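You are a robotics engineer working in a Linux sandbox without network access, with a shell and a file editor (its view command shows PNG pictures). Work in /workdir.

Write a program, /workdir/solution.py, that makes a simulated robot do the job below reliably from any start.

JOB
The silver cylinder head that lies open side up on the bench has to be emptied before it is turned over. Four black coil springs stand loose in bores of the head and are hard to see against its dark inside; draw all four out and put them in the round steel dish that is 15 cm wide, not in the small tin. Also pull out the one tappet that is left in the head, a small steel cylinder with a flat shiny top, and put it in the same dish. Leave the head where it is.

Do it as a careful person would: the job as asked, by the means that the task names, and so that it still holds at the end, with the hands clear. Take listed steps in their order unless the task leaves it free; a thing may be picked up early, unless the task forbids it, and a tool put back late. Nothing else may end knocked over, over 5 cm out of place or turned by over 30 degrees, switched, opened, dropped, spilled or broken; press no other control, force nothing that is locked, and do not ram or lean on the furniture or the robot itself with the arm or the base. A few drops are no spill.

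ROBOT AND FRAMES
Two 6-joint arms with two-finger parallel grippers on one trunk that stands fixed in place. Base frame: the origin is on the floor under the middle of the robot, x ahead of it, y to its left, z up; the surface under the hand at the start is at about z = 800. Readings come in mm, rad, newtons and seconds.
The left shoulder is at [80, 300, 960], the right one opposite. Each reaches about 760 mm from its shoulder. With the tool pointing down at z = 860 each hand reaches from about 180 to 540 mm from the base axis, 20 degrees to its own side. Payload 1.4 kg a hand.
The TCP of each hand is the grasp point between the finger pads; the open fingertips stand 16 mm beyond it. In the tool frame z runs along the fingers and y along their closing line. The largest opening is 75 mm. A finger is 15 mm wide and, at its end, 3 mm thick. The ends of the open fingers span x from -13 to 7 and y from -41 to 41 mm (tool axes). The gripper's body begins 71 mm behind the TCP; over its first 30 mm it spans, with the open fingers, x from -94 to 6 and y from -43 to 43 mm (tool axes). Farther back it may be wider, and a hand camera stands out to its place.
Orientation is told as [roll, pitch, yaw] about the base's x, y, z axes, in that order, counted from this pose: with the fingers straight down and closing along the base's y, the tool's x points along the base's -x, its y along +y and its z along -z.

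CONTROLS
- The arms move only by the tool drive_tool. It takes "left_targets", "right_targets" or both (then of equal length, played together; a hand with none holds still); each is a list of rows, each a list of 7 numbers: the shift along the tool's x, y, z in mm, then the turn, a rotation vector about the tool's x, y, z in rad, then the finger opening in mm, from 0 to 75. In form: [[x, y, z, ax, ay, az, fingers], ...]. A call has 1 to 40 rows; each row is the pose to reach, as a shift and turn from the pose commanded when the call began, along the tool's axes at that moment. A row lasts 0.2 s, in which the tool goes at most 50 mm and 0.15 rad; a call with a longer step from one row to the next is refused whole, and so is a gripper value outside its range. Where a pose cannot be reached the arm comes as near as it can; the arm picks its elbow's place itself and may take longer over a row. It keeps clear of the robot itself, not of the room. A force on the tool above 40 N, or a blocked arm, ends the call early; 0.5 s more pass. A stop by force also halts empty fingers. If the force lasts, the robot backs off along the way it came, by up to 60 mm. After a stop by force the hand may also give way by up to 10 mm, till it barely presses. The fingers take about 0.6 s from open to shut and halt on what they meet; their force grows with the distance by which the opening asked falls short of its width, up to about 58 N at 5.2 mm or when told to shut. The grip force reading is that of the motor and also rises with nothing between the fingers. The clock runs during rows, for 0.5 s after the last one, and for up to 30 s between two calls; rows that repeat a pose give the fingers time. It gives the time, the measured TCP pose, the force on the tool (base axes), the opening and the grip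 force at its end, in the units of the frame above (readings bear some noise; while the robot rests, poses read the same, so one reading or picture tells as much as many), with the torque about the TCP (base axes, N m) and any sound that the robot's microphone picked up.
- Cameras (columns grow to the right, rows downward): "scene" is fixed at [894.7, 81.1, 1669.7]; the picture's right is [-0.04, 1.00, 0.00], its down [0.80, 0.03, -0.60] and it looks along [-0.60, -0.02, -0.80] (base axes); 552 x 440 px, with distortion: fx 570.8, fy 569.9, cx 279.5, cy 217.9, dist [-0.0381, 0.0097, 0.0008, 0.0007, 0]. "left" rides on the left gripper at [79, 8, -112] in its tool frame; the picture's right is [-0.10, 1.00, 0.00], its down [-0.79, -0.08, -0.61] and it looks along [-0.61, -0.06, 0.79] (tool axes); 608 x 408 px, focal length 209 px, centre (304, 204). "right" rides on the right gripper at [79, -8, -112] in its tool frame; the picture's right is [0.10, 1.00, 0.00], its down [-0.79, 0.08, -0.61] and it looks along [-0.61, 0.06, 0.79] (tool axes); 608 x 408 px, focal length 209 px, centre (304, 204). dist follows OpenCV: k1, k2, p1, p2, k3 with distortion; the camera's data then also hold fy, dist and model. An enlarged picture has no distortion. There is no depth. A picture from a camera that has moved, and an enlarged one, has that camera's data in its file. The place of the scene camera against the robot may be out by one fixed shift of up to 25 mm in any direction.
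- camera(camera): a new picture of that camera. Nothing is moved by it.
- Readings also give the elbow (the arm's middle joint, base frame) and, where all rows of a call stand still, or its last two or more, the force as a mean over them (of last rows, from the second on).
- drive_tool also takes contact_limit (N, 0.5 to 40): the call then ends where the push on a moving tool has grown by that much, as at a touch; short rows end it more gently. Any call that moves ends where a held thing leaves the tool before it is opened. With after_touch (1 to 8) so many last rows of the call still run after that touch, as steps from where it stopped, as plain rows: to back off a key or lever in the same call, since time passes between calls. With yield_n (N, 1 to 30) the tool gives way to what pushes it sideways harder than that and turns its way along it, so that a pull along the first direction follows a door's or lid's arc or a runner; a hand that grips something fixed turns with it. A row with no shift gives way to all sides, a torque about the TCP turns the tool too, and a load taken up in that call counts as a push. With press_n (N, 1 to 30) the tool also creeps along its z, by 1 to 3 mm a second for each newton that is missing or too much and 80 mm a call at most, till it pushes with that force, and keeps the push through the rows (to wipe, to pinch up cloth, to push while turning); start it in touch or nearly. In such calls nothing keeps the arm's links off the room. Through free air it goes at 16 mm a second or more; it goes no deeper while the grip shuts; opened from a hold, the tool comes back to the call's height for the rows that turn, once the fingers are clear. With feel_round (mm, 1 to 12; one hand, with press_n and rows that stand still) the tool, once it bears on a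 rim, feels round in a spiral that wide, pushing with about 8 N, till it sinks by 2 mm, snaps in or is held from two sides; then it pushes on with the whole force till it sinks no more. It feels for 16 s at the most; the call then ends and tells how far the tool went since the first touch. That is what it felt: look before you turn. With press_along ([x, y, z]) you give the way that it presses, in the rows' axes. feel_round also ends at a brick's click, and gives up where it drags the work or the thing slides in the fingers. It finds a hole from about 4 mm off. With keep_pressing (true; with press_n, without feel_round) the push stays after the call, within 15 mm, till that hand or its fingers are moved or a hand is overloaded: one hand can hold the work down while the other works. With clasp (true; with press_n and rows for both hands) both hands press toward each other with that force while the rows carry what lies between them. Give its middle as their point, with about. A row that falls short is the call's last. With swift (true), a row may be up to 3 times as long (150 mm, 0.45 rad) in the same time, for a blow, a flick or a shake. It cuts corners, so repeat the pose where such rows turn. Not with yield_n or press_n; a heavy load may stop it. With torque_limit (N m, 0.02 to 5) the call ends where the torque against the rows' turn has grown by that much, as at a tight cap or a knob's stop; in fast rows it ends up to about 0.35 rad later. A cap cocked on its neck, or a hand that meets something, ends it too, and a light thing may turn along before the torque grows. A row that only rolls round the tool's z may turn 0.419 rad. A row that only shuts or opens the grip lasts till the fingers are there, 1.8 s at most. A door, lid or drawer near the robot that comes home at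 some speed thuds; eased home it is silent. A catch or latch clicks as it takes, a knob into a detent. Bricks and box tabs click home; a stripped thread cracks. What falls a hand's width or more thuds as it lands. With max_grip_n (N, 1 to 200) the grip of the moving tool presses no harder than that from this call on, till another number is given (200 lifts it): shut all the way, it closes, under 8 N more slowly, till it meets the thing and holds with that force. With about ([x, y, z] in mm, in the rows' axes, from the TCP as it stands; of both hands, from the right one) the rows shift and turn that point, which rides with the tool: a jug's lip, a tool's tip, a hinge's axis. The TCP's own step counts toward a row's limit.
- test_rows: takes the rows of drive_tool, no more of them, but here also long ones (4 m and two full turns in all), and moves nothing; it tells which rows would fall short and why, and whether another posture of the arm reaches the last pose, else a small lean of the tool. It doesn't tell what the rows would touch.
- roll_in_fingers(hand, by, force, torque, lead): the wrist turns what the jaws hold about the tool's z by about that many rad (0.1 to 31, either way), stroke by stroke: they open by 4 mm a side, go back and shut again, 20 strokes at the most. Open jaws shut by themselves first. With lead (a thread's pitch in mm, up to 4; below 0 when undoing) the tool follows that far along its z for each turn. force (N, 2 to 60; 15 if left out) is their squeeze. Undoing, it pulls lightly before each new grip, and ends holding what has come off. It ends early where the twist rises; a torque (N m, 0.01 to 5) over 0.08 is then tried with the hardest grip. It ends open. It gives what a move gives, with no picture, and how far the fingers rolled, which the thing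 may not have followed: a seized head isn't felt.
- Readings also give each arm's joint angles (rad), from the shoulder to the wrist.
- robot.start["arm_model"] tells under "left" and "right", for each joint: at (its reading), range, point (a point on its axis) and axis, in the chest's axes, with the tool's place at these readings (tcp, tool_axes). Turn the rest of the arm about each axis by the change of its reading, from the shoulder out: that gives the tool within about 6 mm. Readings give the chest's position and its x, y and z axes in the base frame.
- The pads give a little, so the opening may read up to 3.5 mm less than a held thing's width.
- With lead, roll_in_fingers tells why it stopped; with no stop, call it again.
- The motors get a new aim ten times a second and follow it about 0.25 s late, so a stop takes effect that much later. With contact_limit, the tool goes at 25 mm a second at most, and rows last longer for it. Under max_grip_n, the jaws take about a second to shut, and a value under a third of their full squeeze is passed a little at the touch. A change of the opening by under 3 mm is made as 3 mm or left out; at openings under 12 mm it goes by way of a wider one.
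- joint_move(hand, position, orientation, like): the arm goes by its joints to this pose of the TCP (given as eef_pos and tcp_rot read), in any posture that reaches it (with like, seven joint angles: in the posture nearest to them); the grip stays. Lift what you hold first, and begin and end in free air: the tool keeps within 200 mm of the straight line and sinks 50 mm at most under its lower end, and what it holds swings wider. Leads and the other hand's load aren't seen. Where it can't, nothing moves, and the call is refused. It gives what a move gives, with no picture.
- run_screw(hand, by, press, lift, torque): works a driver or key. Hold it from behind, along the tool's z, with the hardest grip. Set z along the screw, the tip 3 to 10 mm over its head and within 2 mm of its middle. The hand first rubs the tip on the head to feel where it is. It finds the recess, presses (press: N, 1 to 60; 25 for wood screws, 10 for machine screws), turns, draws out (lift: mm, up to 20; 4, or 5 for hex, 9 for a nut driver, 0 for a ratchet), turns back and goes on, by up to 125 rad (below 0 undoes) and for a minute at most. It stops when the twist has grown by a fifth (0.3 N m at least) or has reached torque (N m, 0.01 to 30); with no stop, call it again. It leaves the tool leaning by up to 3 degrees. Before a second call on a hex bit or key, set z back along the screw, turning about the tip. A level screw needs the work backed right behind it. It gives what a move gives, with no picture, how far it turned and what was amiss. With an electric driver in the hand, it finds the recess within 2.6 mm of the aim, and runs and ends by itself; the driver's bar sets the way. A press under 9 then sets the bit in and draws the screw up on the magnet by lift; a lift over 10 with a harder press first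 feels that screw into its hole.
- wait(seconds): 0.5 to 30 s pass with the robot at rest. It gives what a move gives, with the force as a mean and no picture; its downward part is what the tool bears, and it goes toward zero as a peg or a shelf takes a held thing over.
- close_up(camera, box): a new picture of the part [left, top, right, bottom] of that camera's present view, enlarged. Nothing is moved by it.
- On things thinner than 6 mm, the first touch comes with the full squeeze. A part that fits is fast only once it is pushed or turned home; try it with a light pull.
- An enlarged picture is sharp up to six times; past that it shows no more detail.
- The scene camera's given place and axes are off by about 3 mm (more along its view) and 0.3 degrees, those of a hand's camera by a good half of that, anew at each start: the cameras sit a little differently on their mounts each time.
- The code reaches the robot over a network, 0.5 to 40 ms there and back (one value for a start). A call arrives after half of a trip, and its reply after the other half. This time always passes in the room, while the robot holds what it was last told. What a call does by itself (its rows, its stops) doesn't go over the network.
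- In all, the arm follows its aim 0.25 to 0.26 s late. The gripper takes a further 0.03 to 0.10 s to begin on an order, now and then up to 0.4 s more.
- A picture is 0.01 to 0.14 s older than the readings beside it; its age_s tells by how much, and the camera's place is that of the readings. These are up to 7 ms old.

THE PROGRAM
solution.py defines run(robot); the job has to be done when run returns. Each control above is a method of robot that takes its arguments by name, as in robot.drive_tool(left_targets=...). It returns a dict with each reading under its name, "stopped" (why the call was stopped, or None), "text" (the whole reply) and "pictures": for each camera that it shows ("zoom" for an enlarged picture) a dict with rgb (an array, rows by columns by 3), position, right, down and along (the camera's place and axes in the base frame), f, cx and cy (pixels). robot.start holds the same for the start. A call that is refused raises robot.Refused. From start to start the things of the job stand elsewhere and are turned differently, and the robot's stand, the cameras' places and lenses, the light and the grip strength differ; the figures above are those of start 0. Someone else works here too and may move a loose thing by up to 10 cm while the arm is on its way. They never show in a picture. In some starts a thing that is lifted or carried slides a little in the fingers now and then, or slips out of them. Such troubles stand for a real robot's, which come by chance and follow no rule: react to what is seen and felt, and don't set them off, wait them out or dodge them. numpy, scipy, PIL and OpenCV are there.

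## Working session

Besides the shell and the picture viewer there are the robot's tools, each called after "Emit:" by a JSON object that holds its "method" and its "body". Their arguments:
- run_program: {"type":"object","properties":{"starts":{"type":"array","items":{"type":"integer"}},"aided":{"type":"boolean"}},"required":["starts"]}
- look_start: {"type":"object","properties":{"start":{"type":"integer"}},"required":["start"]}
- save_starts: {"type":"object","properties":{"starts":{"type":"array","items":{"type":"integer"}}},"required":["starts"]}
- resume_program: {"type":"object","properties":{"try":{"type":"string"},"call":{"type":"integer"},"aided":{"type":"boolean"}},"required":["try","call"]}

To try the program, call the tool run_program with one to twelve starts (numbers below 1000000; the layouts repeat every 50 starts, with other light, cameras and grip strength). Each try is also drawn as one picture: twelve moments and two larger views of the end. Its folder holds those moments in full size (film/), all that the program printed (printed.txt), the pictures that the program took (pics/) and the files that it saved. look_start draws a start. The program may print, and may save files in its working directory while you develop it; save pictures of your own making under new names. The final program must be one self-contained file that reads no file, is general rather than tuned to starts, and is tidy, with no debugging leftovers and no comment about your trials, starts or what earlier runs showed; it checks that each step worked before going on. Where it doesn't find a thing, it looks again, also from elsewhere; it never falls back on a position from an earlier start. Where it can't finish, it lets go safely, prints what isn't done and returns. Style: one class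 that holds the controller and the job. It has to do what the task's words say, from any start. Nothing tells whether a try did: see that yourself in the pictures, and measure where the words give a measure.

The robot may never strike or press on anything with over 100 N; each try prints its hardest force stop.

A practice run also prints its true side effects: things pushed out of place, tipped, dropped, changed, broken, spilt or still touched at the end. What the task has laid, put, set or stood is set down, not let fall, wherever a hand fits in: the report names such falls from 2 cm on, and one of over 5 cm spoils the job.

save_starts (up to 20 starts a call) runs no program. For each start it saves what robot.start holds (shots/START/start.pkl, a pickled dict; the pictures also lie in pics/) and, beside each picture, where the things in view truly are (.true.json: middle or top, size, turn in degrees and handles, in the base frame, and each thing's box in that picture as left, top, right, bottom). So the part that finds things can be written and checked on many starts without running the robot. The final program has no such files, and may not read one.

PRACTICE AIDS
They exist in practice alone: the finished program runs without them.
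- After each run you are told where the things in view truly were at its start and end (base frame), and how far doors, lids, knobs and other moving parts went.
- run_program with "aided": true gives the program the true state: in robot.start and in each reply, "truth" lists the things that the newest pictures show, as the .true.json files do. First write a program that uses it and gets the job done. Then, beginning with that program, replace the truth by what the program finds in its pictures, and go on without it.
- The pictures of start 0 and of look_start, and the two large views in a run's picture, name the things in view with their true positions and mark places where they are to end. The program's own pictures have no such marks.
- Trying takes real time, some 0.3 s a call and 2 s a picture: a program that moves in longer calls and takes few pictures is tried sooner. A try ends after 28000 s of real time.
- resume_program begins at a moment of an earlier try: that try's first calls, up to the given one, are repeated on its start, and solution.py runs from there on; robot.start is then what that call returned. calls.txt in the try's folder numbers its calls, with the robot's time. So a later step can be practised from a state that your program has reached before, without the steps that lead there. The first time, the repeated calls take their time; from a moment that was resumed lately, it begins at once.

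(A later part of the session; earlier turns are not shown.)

View /workdir/dev/v.png

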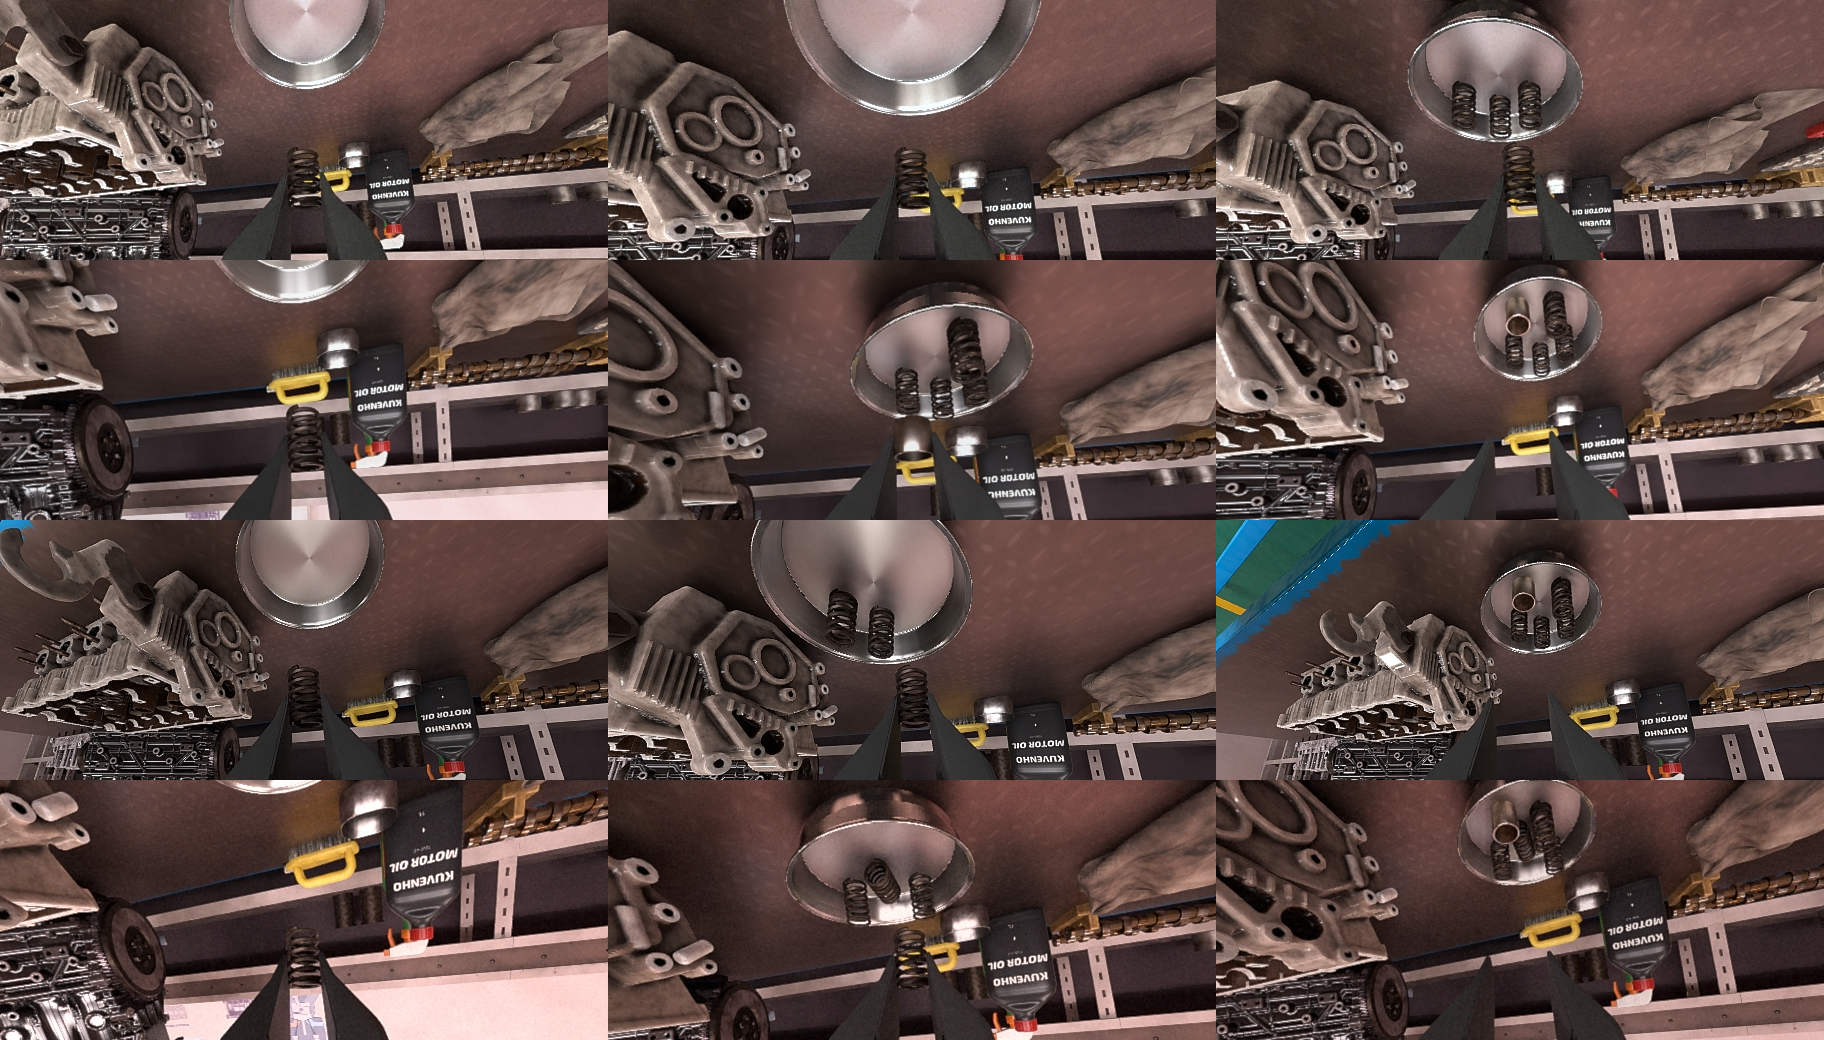

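```bash
cd /workdir; ls; ls dev runs; wc -l dev/*.py; cat dev/core.py
```

```text
__pycache__
dev
pics
runs
shots
solution.py
start0
dev:
ba.pkl
ba.py
chk.py
circ.py
clr.py
clr2.py
core.py
db.py
err.pkl
exp.py
fing.py
ho.py
hs.py
hs2.py
jq.py
lib0.py
m0.png
m1.png
m2.png
m3.png
meas.py
mk.sh
mont.py
rect.py
rp.py
seq.py
summ.py
t1.py
t1.txt
track.py
v.png
v2.png
wrap.py

runs:
003_start0
003_start14
003_start3
004_start0
005_start1
005_start10
005_start12
005_start21
005_start22
005_start23
005_start26
005_start9
006_start11
006_start14
006_start3
006_start6
006_start9
007_start0
007_start13
007_start26
007_start5
008_start0
008_start6
008_start9
009_start0
009_start6
010_start0
010_start9
011_start0
011_start16
011_start23
011_start6
012_start1
012_start11
012_start16
012_start2
012_start3
012_start6
   62 dev/ba.py
   18 dev/chk.py
   34 dev/circ.py
   32 dev/clr.py
   31 dev/clr2.py
  574 dev/core.py
   16 dev/db.py
   18 dev/exp.py
   40 dev/fing.py
   13 dev/ho.py
   41 dev/hs.py
   24 dev/hs2.py
   12 dev/jq.py
   69 dev/lib0.py
   28 dev/meas.py
   13 dev/mont.py
   27 dev/rect.py
   20 dev/rp.py
   14 dev/seq.py
   21 dev/summ.py
   17 dev/t1.py
  118 dev/track.py
   41 dev/wrap.py
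 1283 total
from types import SimpleNamespace

import cv2
import numpy as np
from scipy.spatial.transform import Rotation

UP = np.array([0., 0., 1.])
TOOL_DOWN = np.diag([-1., 1., -1.])
BENCH_Z = 800.

# The head's own frame: z = 0 is its gasket face, y runs along the first row of bores.
HEAD_HEIGHT = 130.
SADDLES = (-175.1, -87.55, 0., 87.55, 177.1)
ROWS = (0., 97.6)
BORES = [np.array([x, y + d, 0.]) for x in ROWS for y in SADDLES[:4] for d in (26.3, 61.3)]
BORE_FLOOR = -35.
# draw and take: how far the right and the left fingers reach over their ends of the part.
SPRING = SimpleNamespace(name="spring", radius=11.4, length=43., draw=14., take=21., opening=31.)
TAPPET = SimpleNamespace(name="tappet", radius=13.9, length=24., draw=9.5, take=15., opening=36.)
FINGERTIP = np.array([6.5, 0., 16.])

DISH_RADIUS, DISH_RIM_Z, DISH_FLOOR_Z = 74., 842., 813.5

# Parts pass from hand to hand end to end, with the fingers crossed and the left camera facing the ceiling.
MEETING = np.array([490., 15., 1180.])
PASS_WAY = np.array([np.cos(1.7), np.sin(1.7), 0.])
LEFT_LEAN = np.cos(0.85) * np.cross(PASS_WAY, UP) + np.sin(0.85) * UP
RIGHT_LEAN = np.cross(PASS_WAY, LEFT_LEAN)
TAKE_TILT = 0.7


def unit(v):
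    return v / (np.linalg.norm(v, axis=-1, keepdims=True) + 1e-12)


def turn(vector):
    return cv2.Rodrigues(np.asarray(vector, float))[0]


def turn_vector(matrix):
    return Rotation.from_matrix(matrix).as_rotvec()


def eased(count):
    shares = np.arange(1, count + 1) / count
    return shares - 0.3 * np.sin(2 * np.pi * shares) / (2 * np.pi)


def attitude(azimuth, tilt):
    """Tool axes with a level closing line and the fingers leaning out from straight down."""
    return turn(azimuth * UP) @ turn([0., -tilt, 0.]) @ TOOL_DOWN


def holding(way, lean, tilt):
    """Tool axes that point a part along way, if it was gripped with that tilt."""
    return np.column_stack([-lean, np.cross(lean, way), way]) @ turn([0., -tilt, 0.])


# ---------------------------------------------------------------- pictures

def make_view(picture):
    axes = np.array([picture["right"], picture["down"], picture["along"]]).T
    rgb = np.asarray(picture["rgb"])
    grey = cv2.GaussianBlur(rgb.astype(np.float32).mean(2), (0, 0), 0.5)
    free = np.zeros(grey.shape, np.uint8)
    free[2:-2, 2:-2] = 1
    return SimpleNamespace(rgb=rgb, grey=grey, free=free, f=picture["f"],
                           centre=np.array([picture["cx"], picture["cy"]]) - 0.5,
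                           size=np.array(grey.shape[::-1]),
                           position=np.array(picture["position"], float),
                           axes=Rotation.from_matrix(axes).as_matrix())


def pixels(view, in_camera):
    return in_camera[..., :2] / np.maximum(in_camera[..., 2:], 1.) * view.f + view.centre


def project(view, points):
    return pixels(view, (points - view.position) @ view.axes)


def sample(image, at, border=0.):
    flat = np.ascontiguousarray(at.reshape(-1, at.shape[-2], 2), np.float32)
    values = cv2.remap(image, flat, None, cv2.INTER_LINEAR, borderValue=border)
    return values.reshape(at.shape[:-1] + image.shape[2:])


def hand_hulls(opening):
    """Corner points of the two fingers and of the gripper's body, in tool axes."""
    finger = np.array([[6.5, 0, 16], [-6, 0, 16], [6.5, 3, 16], [-6, 3, 16], [6.5, 0, -60],
                       [6.5, 25, -55], [-70, 25, -55], [-70, 0, -60]]) + [0, opening / 2, 0]
    body = np.array([[x, y, z] for x in (-94, 8) for y in (-62, 62) for z in (-56, -80)], float)
    return finger, finger * [1, -1, 1], body


def hide_hand(view, position, axes, opening, margin=0.04):
    for hull in hand_hulls(opening):
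        at = np.clip(project(view, position + hull @ axes.T), -5000, 5000)
        outline = cv2.convexHull(at.astype(np.int32))
        cv2.fillConvexPoly(view.free, outline, 0)
        cv2.polylines(view.free, [outline], True, 0, max(1, int(view.f * margin)))


def find_edges(view, at, normal, reach, signed):
    """Offset and strength of the best edge along each normal; signed: bright to dark only."""
    steps = np.arange(-reach - 1, reach + 1.01, 0.25)
    line = at[:, None] + normal[:, None] * steps[:, None]
    if signed:
        profile = sample(view.grey, line)
        step = profile[:, :-8] - profile[:, 8:]
    else:
        profile = sample(view.rgb, line).astype(np.float32)
        step = np.abs(profile[:, :-8] - profile[:, 8:]).mean(2)
    steps, row = steps[4:-4], np.arange(len(at))
    best = np.clip(np.argmax(step * (1 - 0.4 * (steps / reach) ** 2), 1), 1, len(steps) - 2)
    for _ in range(2):
        climb = 1 * (step[row, best + 1] > step[row, best]) - (step[row, best - 1] > step[row, best])
        best = np.clip(best + climb, 1, len(steps) - 2)
    before, peak, after = (step[row, best + k] for k in (-1, 0, 1))
    shift = np.clip((before - after) / np.minimum(2 * (before - 2 * peak + after), -1e-3), -1, 1)
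    return steps[best] + 0.25 * shift, peak


def fit_outline(view, outline, guess, spread, reaches, signed=True, contrast=(15, 50)):
    """Fit the parameters of outline(x) -> (points, tangents, outward) in camera axes to edges.

    Returns the parameters, the summed weight of the edges that agree, and their share."""
    x, spread, bloom = np.array(guess, float), np.array(spread, float), 0.
    for reach in reaches:
        points, tangent, outward = outline(x)
        at = pixels(view, points)
        normal = unit((pixels(view, points + 0.5 * tangent) - at)[:, ::-1] * [1, -1])
        across = ((pixels(view, points + outward) - at) * normal).sum(1)
        normal *= np.sign(across)[:, None]
        seen = (points[:, 2] > 30) & (sample(view.free, at[None])[0] > 0)
        if seen.sum() < 12:
            return x, 0., 0.
        at, normal = at[seen], normal[seen]
        offset, strength = find_edges(view, at, normal, reach, signed)
        worth = np.clip((strength - contrast[0]) / contrast[1], 0, 1)
        worth *= np.clip(2.3 * np.abs(across[seen]), 0.2, 1)
        slopes = [((pixels(view, outline(x + d)[0][seen]) - at) * normal).sum(1) * 100
                  for d in np.diag(spread / 100)]
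        slopes = np.column_stack(slopes + [np.full(len(at), 0.3 * signed)])
        pull = np.r_[(x - guess) / spread, 0.]
        change = np.r_[np.zeros(len(x)), bloom]
        for _ in range(5):
            weight = worth / (1 + ((offset - slopes @ change) / (0.35 * reach)) ** 2) ** 2
            weighted = slopes.T * weight
            change = np.linalg.solve(weighted @ slopes + np.eye(len(pull)), weighted @ offset - pull)
        x, bloom = x + change[:-1] * spread, change[-1]
    return x, weight.sum(), weight.mean()


# ---------------------------------------------------------------- the head

def head_edges():
    """Points on the edges of the bright gasket face and saddles, with the way to the dark side."""
    edges = []

    def line(start, end, dark, spacing):
        start, end = np.array(start, float), np.array(end, float)
        count = max(1, int(np.linalg.norm(end - start) / spacing))
        edges.extend((start + (end - start) * (k + 0.5) / count, dark) for k in range(count))

    def hole(x, y):
        for angle in np.arange(8) * np.pi / 4:
            out = np.array([np.cos(angle), np.sin(angle)])
            edges.append(([x, y] + 3.1 * out, -out))

    for y in SADDLES:
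        for row in ROWS:
            for side in (-1, 1):
                hole(row + side * 18.85, y)
                line((row + side * 24.5, y - 6), (row + side * 24.5, y + 6), (side, 0), 3)
                for face in (-1, 1):
                    line((row + side * 14, y + face * 6.8), (row + side * 24, y + face * 6.8), (0, face), 3)
    for y in SADDLES[1:4] + (187.1,):
        hole(-42, y)
        hole(149.4, y)
    wall = [(-33.2, 6), (-33.2, 21), (-37.8, 38), (-37.8, 49.5), (-33.2, 66), (-33.2, 81.5)]
    for y in SADDLES[:4]:
        for (x0, y0), (x1, y1) in zip(wall, wall[1:]):
            line((x0, y + y0), (x1, y + y1), unit(np.array([y1 - y0, x0 - x1])), 6)
        line((141.65, y + 6), (141.65, y + 81), (-1, 0), 7)
    line((-25, 189.2), (135, 189.2), (0, -1), 7)
    line((20, -184.9), (78, -184.9), (0, 1), 7)
    points, dark = (np.pad(np.array(column, float), ((0, 0), (0, 1))) for column in zip(*edges))
    return points, np.cross(UP, dark), dark


def head_patches():
    """Points of the head's top that are bright (weight above 0) or dark (below 0)."""
    rim = [(x, y) for x in (-38.5, 146) for y in np.arange(-180, 190, 9)]
    rim += [(x, y) for y in (-190, 194) for x in np.arange(-30, 141, 9)]
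    posts = [(row + x, y + d) for y in SADDLES for row in ROWS for x in (-22, -15, 15, 22) for d in (-4, 4)]
    dark = [(x, y + d) for y in SADDLES[:4] for d in np.arange(18, 72, 10.5)
            for x in (-25, -12, 22, 35, 48, 61, 74, 122, 132)]
    dark += [(x, y) for y in SADDLES for x in (36, 48, 60)]
    weights = np.repeat([1., 1.2, -1.], [len(rim), len(posts), len(dark)])
    return np.pad(np.array(rim + posts + dark, float), ((0, 0), (0, 1))), weights


HEAD_EDGES = head_edges()
HEAD_PATCHES = head_patches()


def whiteness(view):
    least = view.rgb.min(2).astype(np.float32)
    white = np.clip((least - 45) / max(0.7 * np.percentile(least, 98) - 45, 20), 0, 1).astype(np.float32)
    white[view.free == 0] = 0.3
    return white


def head_guesses(view, axes, origin, spread):
    """The most head-like poses (in camera axes) round a prior one, by a narrowing random search."""
    points, weights = HEAD_PATCHES
    in_camera = points @ axes.T + origin
    at = pixels(view, in_camera)
    near = (in_camera[:, 2] > 30) & (at > -40).all(1) & (at < view.size + 40).all(1)
    points, weights = points[near].astype(np.float32), weights[near]
    if min((weights > 0).sum(), (weights < 0).sum()) < 20:
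        return []
    weights = weights / np.where(weights > 0, weights[weights > 0].sum(), -weights[weights < 0].sum())
    white, random = whiteness(view), np.random.default_rng(0)
    changes = random.normal(size=(6000, 6)) * spread
    for blur, scatter, keep in ((4, .35, 150), (2.5, .2, 100), (1.5, .1, 60), (1, .05, 40), (1, 0, 8)):
        turns = Rotation.from_rotvec(changes[:, :3]).as_matrix()
        all_axes = turns @ axes
        origins = np.einsum("nij,nj->ni", turns, origin + changes[:, 3:] @ axes.T)
        at = pixels(view, points @ all_axes.transpose(0, 2, 1).astype(np.float32)
                    + origins[:, None].astype(np.float32))
        score = sample(cv2.GaussianBlur(white, (0, 0), blur), at, 0.3) @ weights
        best = np.argsort(0.002 * ((changes / spread) ** 2).sum(1) - score)[:keep]
        children = np.repeat(changes[best], 3000 // keep, 0)
        changes = np.vstack([changes[best], children + random.normal(size=children.shape) * spread * scatter])
    return list(zip(all_axes[best], origins[best]))


def refine_head(view, axes, origin, reaches=(7, 5, 3.5, 2.5, 2, 2)):
    points, tangent, dark = (part @ axes.T for part in HEAD_EDGES)

    def outline(x):
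        turned = turn(x[:3]).T
        return (points + origin) @ turned + x[3:], tangent @ turned, dark @ turned

    x, support, share = fit_outline(view, outline, np.zeros(6), [0.1] * 3 + [15] * 3, reaches)
    return SimpleNamespace(axes=turn(x[:3]) @ axes, origin=turn(x[:3]) @ origin + x[3:],
                           support=support, share=share)


def locate_head(view, axes, origin, angle_spread, place_spread):
    """The head's pose in camera axes, starting from a prior pose in the base frame."""
    prior = view.axes.T @ axes, view.axes.T @ (origin - view.position)
    guesses = [prior] + head_guesses(view, *prior, np.repeat([angle_spread, place_spread], 3))
    best = max((refine_head(view, *guess) for guess in guesses), key=lambda fit: fit.support)
    return refine_head(view, best.axes, best.origin, (2.5, 2, 2, 1.5, 1.5))


def finger_outline(opening):
    """The outline of the fingers' ends as their own camera sees it, with the way into the fingers."""
    outer = np.array([[6.5, 3.0, 15], [6.5, 3.9, 10], [6.5, 5.0, 4], [6.5, 6.0, -2], [6.5, 7.0, -8],
                      [6.5, 8.9, -14], [6.5, 11.5, -20], [6.5, 14.8, -28]])
    end = np.array([[6.5, 0.4, 16], [6.5, 2.2, 16]])
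    tip = np.array([[5.5, -0.1, 16], [-3.5, -0.1, 16]])
    inner = np.array([[-6.5, 0, 14], [-15.9, 0.3, 6], [-26.2, 0.8, -6], [-35.8, 1.3, -18], [-45.5, 1.8, -30]])
    parts = []
    for corners, inward, count in ((outer, (0, -1, 0), 4), (end, (0, 0, -1), 3),
                                   (tip, (0, 1, 0), 6), (inner, (0, 1, 0), 6)):
        for a, b in zip(corners, corners[1:]):
            parts += [(a + (b - a) * (k + 0.5) / count + [0, opening / 2, 0], unit(b - a), inward)
                      for k in range(count)]
    one = np.array(parts, float)
    return np.vstack([one, one * [1, -1, 1]]).transpose(1, 0, 2)


def change_between(view, empty):
    """How much each pixel differs from the empty view, allowing for exposure and a slight drift."""
    now, before = (np.log(cv2.GaussianBlur(v.rgb.astype(np.float32), (0, 0), 1.) + 20) for v in (view, empty))
    now -= np.median(now - before, axis=(0, 1))
    drift = np.ones((5, 5))
    return np.maximum(now - cv2.dilate(before, drift), cv2.erode(before, drift) - now).max(2)


def find_part_end(view, empty, part, end, axis):
    """The free end and the axis of a part that has come into the empty view near end."""
    foot = end + axis * ((view.position - end) @ axis)
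    distance, ahead = np.linalg.norm(foot - view.position), unit(foot - view.position)
    side = np.cross(axis, ahead)
    grid = np.stack(np.meshgrid(np.arange(-40, 40, 0.2), np.arange(-35, 50, 0.2) + (end - foot) @ axis), -1)
    change = sample(change_between(view, empty), project(view, foot + grid @ [side, axis]))
    mask = change > np.maximum(0.14, 0.35 * cv2.dilate(change, np.ones((9, 9))))
    mask = cv2.morphologyEx(mask.astype(np.uint8), cv2.MORPH_OPEN, np.ones((6, 6)))
    count, labels, stats, _ = cv2.connectedComponentsWithStats(cv2.dilate(mask, np.ones((15, 15))))
    if count < 2:
        return None
    points = grid[(labels == 1 + np.argmax(stats[1:, cv2.CC_STAT_AREA])) & (mask > 0)]
    points = points[points[:, 1] < points[:, 1].min() + 0.62 * part.length]
    hull = cv2.convexHull(points.astype(np.float32))[:, 0]
    angles = np.arange(-0.6, 0.61, 0.01)
    across = np.column_stack([np.cos(angles), -np.sin(angles)])
    spans = hull @ across.T
    best = np.argmin(np.ptp(spans, axis=0))
    across, width = across[best], np.ptp(spans[:, best])
    along = np.array([-across[1], across[0]])
    middle, tip = spans[:, best].min() + width / 2, (hull @ along).min()
    scale = np.hypot(2 * part.radius / width, part.radius / distance)
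    tip *= scale + np.sign(tip) * part.radius / distance
    if not 0.8 < scale < 1.25:
        return None
    return (view.position + ahead * distance * scale + (across * middle * scale + along * tip) @ [side, axis],
            along @ [side, axis])


class HeadEmptier:
    def __init__(self, robot):
        self.robot = robot
        self.state = robot.start
        self.arms = {hand: self.make_arm(hand) for hand in ("left", "right")}
        self.head_axes = self.head_origin = None

    # ------------------------------------------------------------ kinematics

    def make_arm(self, hand):
        model, joints = self.state["arm_model"][hand], [0, 1, 3, 4, 5, 6]
        chest = np.array(self.state["chest position"])
        return SimpleNamespace(
            at=np.array(model["at"])[joints], limits=np.array(model["range"])[joints],
            points=np.array(model["point"])[joints] + chest, axes=unit(np.array(model["axis"])[joints]),
            tcp=np.array(model["tcp"]) + chest,
            tool=Rotation.from_matrix(np.array(model["tool_axes"]).T).as_matrix(),
            command=self.reading(hand), opening=75., mount=np.zeros(3),
            shift=np.zeros(3), twist=np.eye(3))

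    def forward(self, hand, angles):
        arm = self.arms[hand]
        rotation, offset, axes, points = np.eye(3), np.zeros(3), [], []
        for axis, point, angle in zip(arm.axes, arm.points, angles - arm.at):
            axes.append(rotation @ axis)
            points.append(rotation @ point + offset)
            joint = turn(axis * angle)
            offset = offset + rotation @ (point - joint @ point)
            rotation = rotation @ joint
        tcp = rotation @ arm.tcp + offset
        return tcp, rotation @ arm.tool, np.vstack([np.cross(axes, tcp - points).T, np.transpose(axes)])

    def inverse(self, hand, position, axes):
        """Joint angles for a pose and their least room to a limit; the room is below 0 if there are none."""
        arm, scale = self.arms[hand], np.repeat([1., 200.], 3)
        low, high = arm.limits.T
        low = np.maximum(low, [-9, -9, 0.5, -9, -9, -9])
        angles = np.array([self.bearing(hand, position), 0.8, 1.6, 0., 1.57, 0.])
        for _ in range(50):
            tcp, tool, slopes = self.forward(hand, angles)
            error = np.r_[position - tcp, turn_vector(axes @ tool.T)] * scale
            if np.linalg.norm(error) < 0.1:
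                return angles, min((angles - low).min(), (high - angles).min())
            slopes = slopes * scale[:, None]
            step = np.linalg.solve(slopes.T @ slopes + 25 * np.eye(6), slopes.T @ error)
            angles = np.clip(angles + step * min(1, 0.4 / np.abs(step).max()), low - 0.2, high + 0.2)
        return angles, -1.

    def bearing(self, hand, point):
        offset = point - self.arms[hand].points[0]
        return np.arctan2(offset[1], offset[0])

    def least_tilt(self, hand, points, azimuth, lowest):
        for tilt in np.arange(lowest, 1.4, 0.04):
            if all(self.inverse(hand, point, attitude(azimuth, tilt))[1] > 0.15 for point in points):
                return tilt
        return None

    # ------------------------------------------------------------ motion

    def reading(self, hand):
        axes = Rotation.from_euler("xyz", self.state[hand + "_tcp_rot"]).as_matrix() @ TOOL_DOWN
        return np.array(self.state[hand + "_eef_pos"], float), axes

    def pose(self, hand):
        """Where the tool truly is: the reading, corrected by what its camera last saw."""
        arm, (position, axes) = self.arms[hand], self.reading(hand)
        return position + arm.shift, arm.twist @ axes

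    def play(self, hand, path):
        """Command a list of poses; tells whether all of it ran."""
        arm = self.arms[hand]
        for first in range(0, len(path), 40):
            part, (origin, frame) = path[first:first + 40], arm.command
            rows = [[*map(float, np.r_[(position - origin) @ frame, turn_vector(frame.T @ axes)]), arm.opening]
                    for position, axes in part]
            self.state = self.robot.drive_tool(**{hand + "_targets": rows})
            if self.state["stopped"] or "out of reach" in self.state["text"]:
                arm.command = self.reading(hand)
                return False
            arm.command = part[-1]
        return True

    def route(self, hand, position, axes):
        """Poses that lead the command to a pose by turning all joints evenly."""
        start, end = (self.inverse(hand, *pose)[0] for pose in (self.arms[hand].command, (position, axes)))
        count = 3 + int(max(np.abs(end - start).sum() / 0.16, np.abs(end - start).max() / 0.06))
        return [self.forward(hand, start + (end - start) * share)[:2] for share in eased(count)]

    def travel(self, hand, position, axes):
        arm = self.arms[hand]
        return self.play(hand, self.route(hand, position - arm.shift, arm.twist.T @ axes))

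    def move(self, hand, position, axes, pace=12.):
        """Lead the tool along a straight line, by about pace mm a row."""
        arm = self.arms[hand]
        origin, frame = arm.command
        return self.nudge(hand, position - arm.shift - origin, turn_vector(arm.twist.T @ axes @ frame.T), pace)

    def nudge(self, hand, offset, swing=np.zeros(3), pace=12.):
        origin, frame = self.arms[hand].command
        count = 1 + int(1.3 * max(np.linalg.norm(offset), 250 * np.linalg.norm(swing)) / pace)
        return self.play(hand, [(origin + offset * share, turn(swing * share) @ frame) for share in eased(count)])

    def close_in(self, hand, miss, way, gap):
        """Step to gap short of the goal, but never back along way: the joints jump where they reverse."""
        return self.nudge(hand, miss - way * min(gap, miss @ way), pace=7.)

    def fingertip(self, hand):
        position, axes = self.pose(hand)
        return position + axes @ FINGERTIP

    def set_fingers(self, hand, opening):
        arm = self.arms[hand]
        arm.opening = float(opening)
        self.play(hand, [arm.command] * 2)
        return self.state[hand + "_opening"]

    # ------------------------------------------------------------ looking

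    def look(self, camera, box=None):
        if box is None:
            view = make_view(self.robot.camera(camera=camera)["pictures"][camera])
        else:
            view = make_view(self.robot.close_up(camera=camera, box=[int(v) for v in box])["pictures"]["zoom"])
        if camera in self.arms:
            arm, (position, axes) = self.arms[camera], self.reading(camera)
            view.in_tool = (view.position - position) @ axes + arm.mount, axes.T @ view.axes
            position, axes = self.pose(camera)
            view.position, view.axes = position + axes @ view.in_tool[0], axes @ view.in_tool[1]
        return view

    def calibrate_camera(self, hand):
        """Find where the camera sits on its mount, from the outline of the fingers against the room."""
        arm = self.arms[hand]
        side = np.sign(arm.tcp[1])
        for tilt, azimuth in ((1.55, 0.), (1.8, -0.3), (1.3, 0.3)):
            self.travel(hand, np.array([430., side * 260., 1100.]), attitude(side * azimuth, tilt))
            view = self.look(hand, (204, 140, 404, 274))
            points, tangent, inward = finger_outline(self.state[hand + "_opening"])
            place, axes = view.in_tool

            def outline(x):
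                return (points - place - x) @ axes, tangent @ axes, inward @ axes

            offset, _, share = fit_outline(view, outline, np.zeros(3), [4.] * 3, (24, 16, 10, 6, 4, 3, 2.5))
            self.note("mount", hand, offset, share)
            if share > 0.6:
                arm.mount = offset
                return

    def sight_head(self, hand, angle_spread=0.015, place_spread=3.):
        """Correct the hand's readings by where its camera sees the head."""
        view = self.look(hand)
        hide_hand(view, *self.pose(hand), self.state[hand + "_opening"])
        fit = locate_head(view, self.head_axes, self.head_origin, angle_spread, place_spread)
        if fit.support < 40 or fit.share < 0.22:
            self.note("head lost", fit.support, fit.share)
            return None
        view.axes = self.head_axes @ fit.axes.T
        view.position = self.head_origin - view.axes @ fit.origin
        arm, (position, axes) = self.arms[hand], self.reading(hand)
        tool = view.axes @ view.in_tool[1].T
        arm.shift, arm.twist = view.position - tool @ view.in_tool[0] - position, tool @ axes.T
        self.note("head", hand, fit.support, fit.share, arm.shift, np.degrees(turn_vector(arm.twist)))
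        return view

    def note(self, *values):
        pass

    # ------------------------------------------------------------ the job

    def draw_out(self, part, bore, azimuth):
        hand = "right"
        top = self.head_origin + self.head_axes @ (bore + (BORE_FLOOR + part.length) * UP)
        outward = np.array([np.cos(azimuth), np.sin(azimuth), 0.])
        goal = top - part.draw * UP - 1.5 * outward
        tilt = self.least_tilt(hand, [goal + 15 * UP, goal + 62 * UP], azimuth, 0.45)
        axes = attitude(azimuth, tilt)
        position = goal - axes @ FINGERTIP
        clear = max(top[2] + 5, self.head_origin[2] + 5) - goal[2]
        self.note("grasp", position, np.degrees([azimuth, tilt]))
        self.arms[hand].opening = part.opening
        self.travel(hand, position + (clear + 55) * UP - 10 * outward, axes)
        self.sight_head(hand)
        self.move(hand, position + (clear + 32) * UP, axes)
        for gap in (18, 12, 8, 5, 3):
            self.close_in(hand, goal - self.fingertip(hand), -UP, clear + gap)
            if gap > 10:
                self.sight_head(hand)
            miss = goal - self.fingertip(hand)
            self.note("hover", -miss, clear)
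            if gap < 15 and np.linalg.norm(miss[:2]) < 1.3:
                break
        for gap in (clear, 9, 3, 0):
            miss = goal - self.fingertip(hand)
            self.close_in(hand, miss * [0.6, 0.8, 1], -UP, gap)
            self.note("down", self.fingertip(hand) - goal, self.state[hand + "_ft_force"])
        position, axes = self.pose(hand)
        width = self.set_fingers(hand, 0)
        self.note("grip", width, self.state[hand + "_finger_force"], self.fingertip(hand) - goal)
        self.nudge(hand, 55 * UP, pace=8.)
        self.note("lifted", self.state[hand + "_opening"], self.fingertip(hand) - goal, self.state[hand + "_ft_force"])
        return SimpleNamespace(end=(top - part.length * UP - position) @ axes, way=-UP @ axes, tilt=tilt)

    def hand_over(self, part, held):
        giving, taking = holding(PASS_WAY, RIGHT_LEAN, held.tilt), holding(-PASS_WAY, LEFT_LEAN, TAKE_TILT)
        way = unit(PASS_WAY + 0.7 * LEFT_LEAN)
        self.travel("right", MEETING - 120 * way - giving @ held.end, giving)
        self.arms["left"].opening = 70.
        self.travel("left", MEETING - part.take * PASS_WAY + LEFT_LEAN - taking @ FINGERTIP, taking)
        box = (184, 50, 424, 211)
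        empty = self.look("left", box)
        axes = self.pose("left")[1] @ taking.T
        goal = self.fingertip("left") + axes @ (part.take * PASS_WAY - LEFT_LEAN)
        self.move("right", goal - 30 * way - axes @ giving @ held.end, axes @ giving, 20.)
        for gap in (14, 5, 0, 0, 0, 0, 0, 0):
            position, frame = self.pose("right")
            found = find_part_end(self.look("left", box), empty, part, position + frame @ held.end, -frame @ held.way)
            self.note("offer", found and (found[0] - position) @ frame - held.end, found and found[1] @ frame,
                      found and (found[0] - goal) @ axes @ np.column_stack([PASS_WAY, LEFT_LEAN, RIGHT_LEAN]))
            if found is None:
                return False
            held.end = (found[0] - position) @ frame
            if np.linalg.norm(goal - found[0]) < 3:
                break
            self.close_in("right", goal - found[0], way, gap)
        self.note("take", self.set_fingers("left", 0), self.state["right_opening"], self.state["right_ft_force"])
        self.look("right")
        self.set_fingers("right", 2 * part.radius + 22)
        self.nudge("right", -70 * PASS_WAY)
        self.note("taken", self.state["left_opening"])
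        return True

    def set_down(self, part, spot):
        hand = "left"
        azimuth = self.bearing(hand, spot)
        goal = spot + (part.length - part.take - 1) * UP
        tilt = self.least_tilt(hand, [goal + 15 * UP, goal + 70 * UP], azimuth, TAKE_TILT)
        axes = attitude(azimuth, tilt)
        position = goal - axes @ FINGERTIP
        outward = np.array([np.cos(azimuth), np.sin(azimuth), 0.])
        self.travel(hand, position + 170 * UP - 60 * outward, axes)
        self.look(hand)
        self.move(hand, position + 75 * UP, axes, 20.)
        self.look(hand)
        for gap in (30, 8, 0):
            self.close_in(hand, goal - self.fingertip(hand), -UP, gap)
            self.note("lower", self.fingertip(hand) - goal, self.state[hand + "_ft_force"], self.state[hand + "_opening"])
        self.set_fingers(hand, 2 * part.radius + 12)
        self.nudge(hand, 60 * UP, pace=10.)
        self.move(hand, position + 170 * UP - 60 * outward, axes, 25.)
        self.look(hand)

    def run(self):
        pass


def run(robot):
    HeadEmptier(robot).run()
```

```bash
cd /workdir/dev; cat wrap.py exp.py mk.sh rp.py
```

```text
# ---- development wrapper
import pickle, traceback
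class Spy:
    def __init__(s, robot):
        s.robot = robot; s.start = robot.start; s.Refused = robot.Refused; s.log = []; s.n = 0; s.lines = []
    def __getattr__(s, name):
        def call(**kw):
            r = getattr(s.robot, name)(**kw); s.n += 1
            pics = r.get('pictures') or {}
            keep = {}
            for c, p in pics.items():
                if name in ('camera', 'close_up'):
                    keep[c] = {k: v for k, v in p.items()}
            s.log.append(dict(n=s.n, call=name, kw=kw, reply={k: v for k, v in r.items() if k != 'pictures'}, pics=keep))
            if r.get('stopped'): s.lines.append(f'{s.n} STOP {r["stopped"]}')
            for l in r['text'].split('\n'):
                if l and not l.startswith(('left_', 'right_', 'chest', 't:', 'taken', 'left joints allow', 'right joints allow')) and name != 'close_up': s.lines.append(f'{s.n} TEXT {l[:200]}')
            return r
        return call
def fmt(v):
    if isinstance(v, (np.ndarray, list, tuple)):
        try: return np.array2string(np.asarray(v, float), precision=2 if np.abs(np.asarray(v, float)).max() < 2 else 1, suppress_small=True, max_line_width=200)
        except Exception: return str(v)
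    return f'{v:.2f}' if isinstance(v, (float, np.floating)) else str(v)
def dev_run(robot, body):
    spy = Spy(robot); job = HeadEmptier(spy); spy.views = []
    job.note = lambda *v: spy.lines.append(f'{spy.n} t={job.state["t"]} ' + ' '.join(map(fmt, v)))
    look = job.look
    def logged(*a, **k):
        v = look(*a, **k)
        spy.log[-1]['job'] = dict(arms={h: dict(vars(m)) for h, m in job.arms.items()}, state={k: x for k, x in job.state.items() if k != 'pictures'}, head=(job.head_axes, job.head_origin))
        return v
    job.look = logged
    try: body(job)
    except Exception: spy.lines.append(traceback.format_exc()); print(traceback.format_exc()[-600:])
    finally:
        open('notes.txt', 'w').write('\n'.join(spy.lines) + '\n'); pickle.dump(spy.log, open('log.pkl', 'wb'))
def true_things(job, name):
    return [np.array(t['centre']) for t in job.robot.start['truth'] if name in t['name'] and 'centre' in t]
def body(j):
    j.head_origin=true_things(j,'tappet')[0]+[0.7,-148.7,23]; j.head_axes=np.eye(3)
    dish=true_things(j,'dish')[0]; dish[2]=DISH_FLOOR_Z
    for h in('right','left'):
        j.nudge(h,np.array([-20,0,90.]),pace=25.); j.calibrate_camera(h)
    az=j.bearing('left',dish); out=np.array([np.cos(az),np.sin(az),0]); sd=np.cross(UP,out)
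    spots=[dish+out*a+sd*b for a,b in((30,0),(10,-32),(10,32),(-26,20),(-26,-20))]
    for (part,k),spot in zip([(SPRING,6),(SPRING,5),(SPRING,4),(SPRING,3),(TAPPET,7)],spots):
        p=j.head_origin+[-60,20,130]; az=j.bearing('right',p)
        j.travel('right',p,attitude(az,j.least_tilt('right',[p],az,0.3)))
        v=j.sight_head('right',0.05,10.)
        c=project(v,j.head_origin+[0,45,-10]); j.look('right',(max(0,c[0]-160),max(0,c[1]-107),max(0,c[0]-160)+320,max(0,c[1]-107)+214))
        az=j.bearing('right',j.head_origin+BORES[k]); az=min(az,0.3) if part is SPRING else max(az,0.95)
        held=j.draw_out(part,BORES[k],az)
        if j.state['right_opening']<15: continue
        if not j.hand_over(part,held): return
        j.set_down(part,spot); j.note('spot',spot)
def run(robot): dev_run(robot,body)
cd /workdir; cat dev/core.py dev/wrap.py ${1:-dev/exp.py} > solution.py; python3 -m py_compile solution.py
import pickle,numpy as np,sys,cv2
from types import SimpleNamespace
import core
from core import *
np.set_printoptions(precision=1,suppress=True,linewidth=200)
def load(run): return pickle.load(open(f'/workdir/runs/{run}/log.pkl','rb'))
def jobat(e):
    j=HeadEmptier.__new__(HeadEmptier); J=e['job']
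    j.state=J['state']; j.arms={h:SimpleNamespace(**m) for h,m in J['arms'].items()}; j.head_axes,j.head_origin=J['head']
    j.robot=SimpleNamespace(camera=lambda **k:{'pictures':e['pics']},close_up=lambda **k:{'pictures':e['pics']})
    j.note=lambda *v:print(*v)
    return j
def viewat(e):
    j=jobat(e); return j,j.look(e['kw']['camera'],e['kw'].get('box'))
def show(ims,cols,out='/workdir/dev/v.png',sc=1.):
    ims=[cv2.resize(i if i.ndim==3 else np.dstack([i]*3),None,fx=sc,fy=sc,interpolation=cv2.INTER_AREA if sc<1 else cv2.INTER_LINEAR) for i in ims]
    H=max(i.shape[0] for i in ims);W=max(i.shape[1] for i in ims); rows=-(-len(ims)//cols)
    M=np.zeros((rows*H,cols*W,3),np.uint8)
    for k,i in enumerate(ims): M[k//cols*H:k//cols*H+i.shape[0],k%cols*W:k%cols*W+i.shape[1]]=i
    cv2.imwrite(out,M[:,:,::-1])
```

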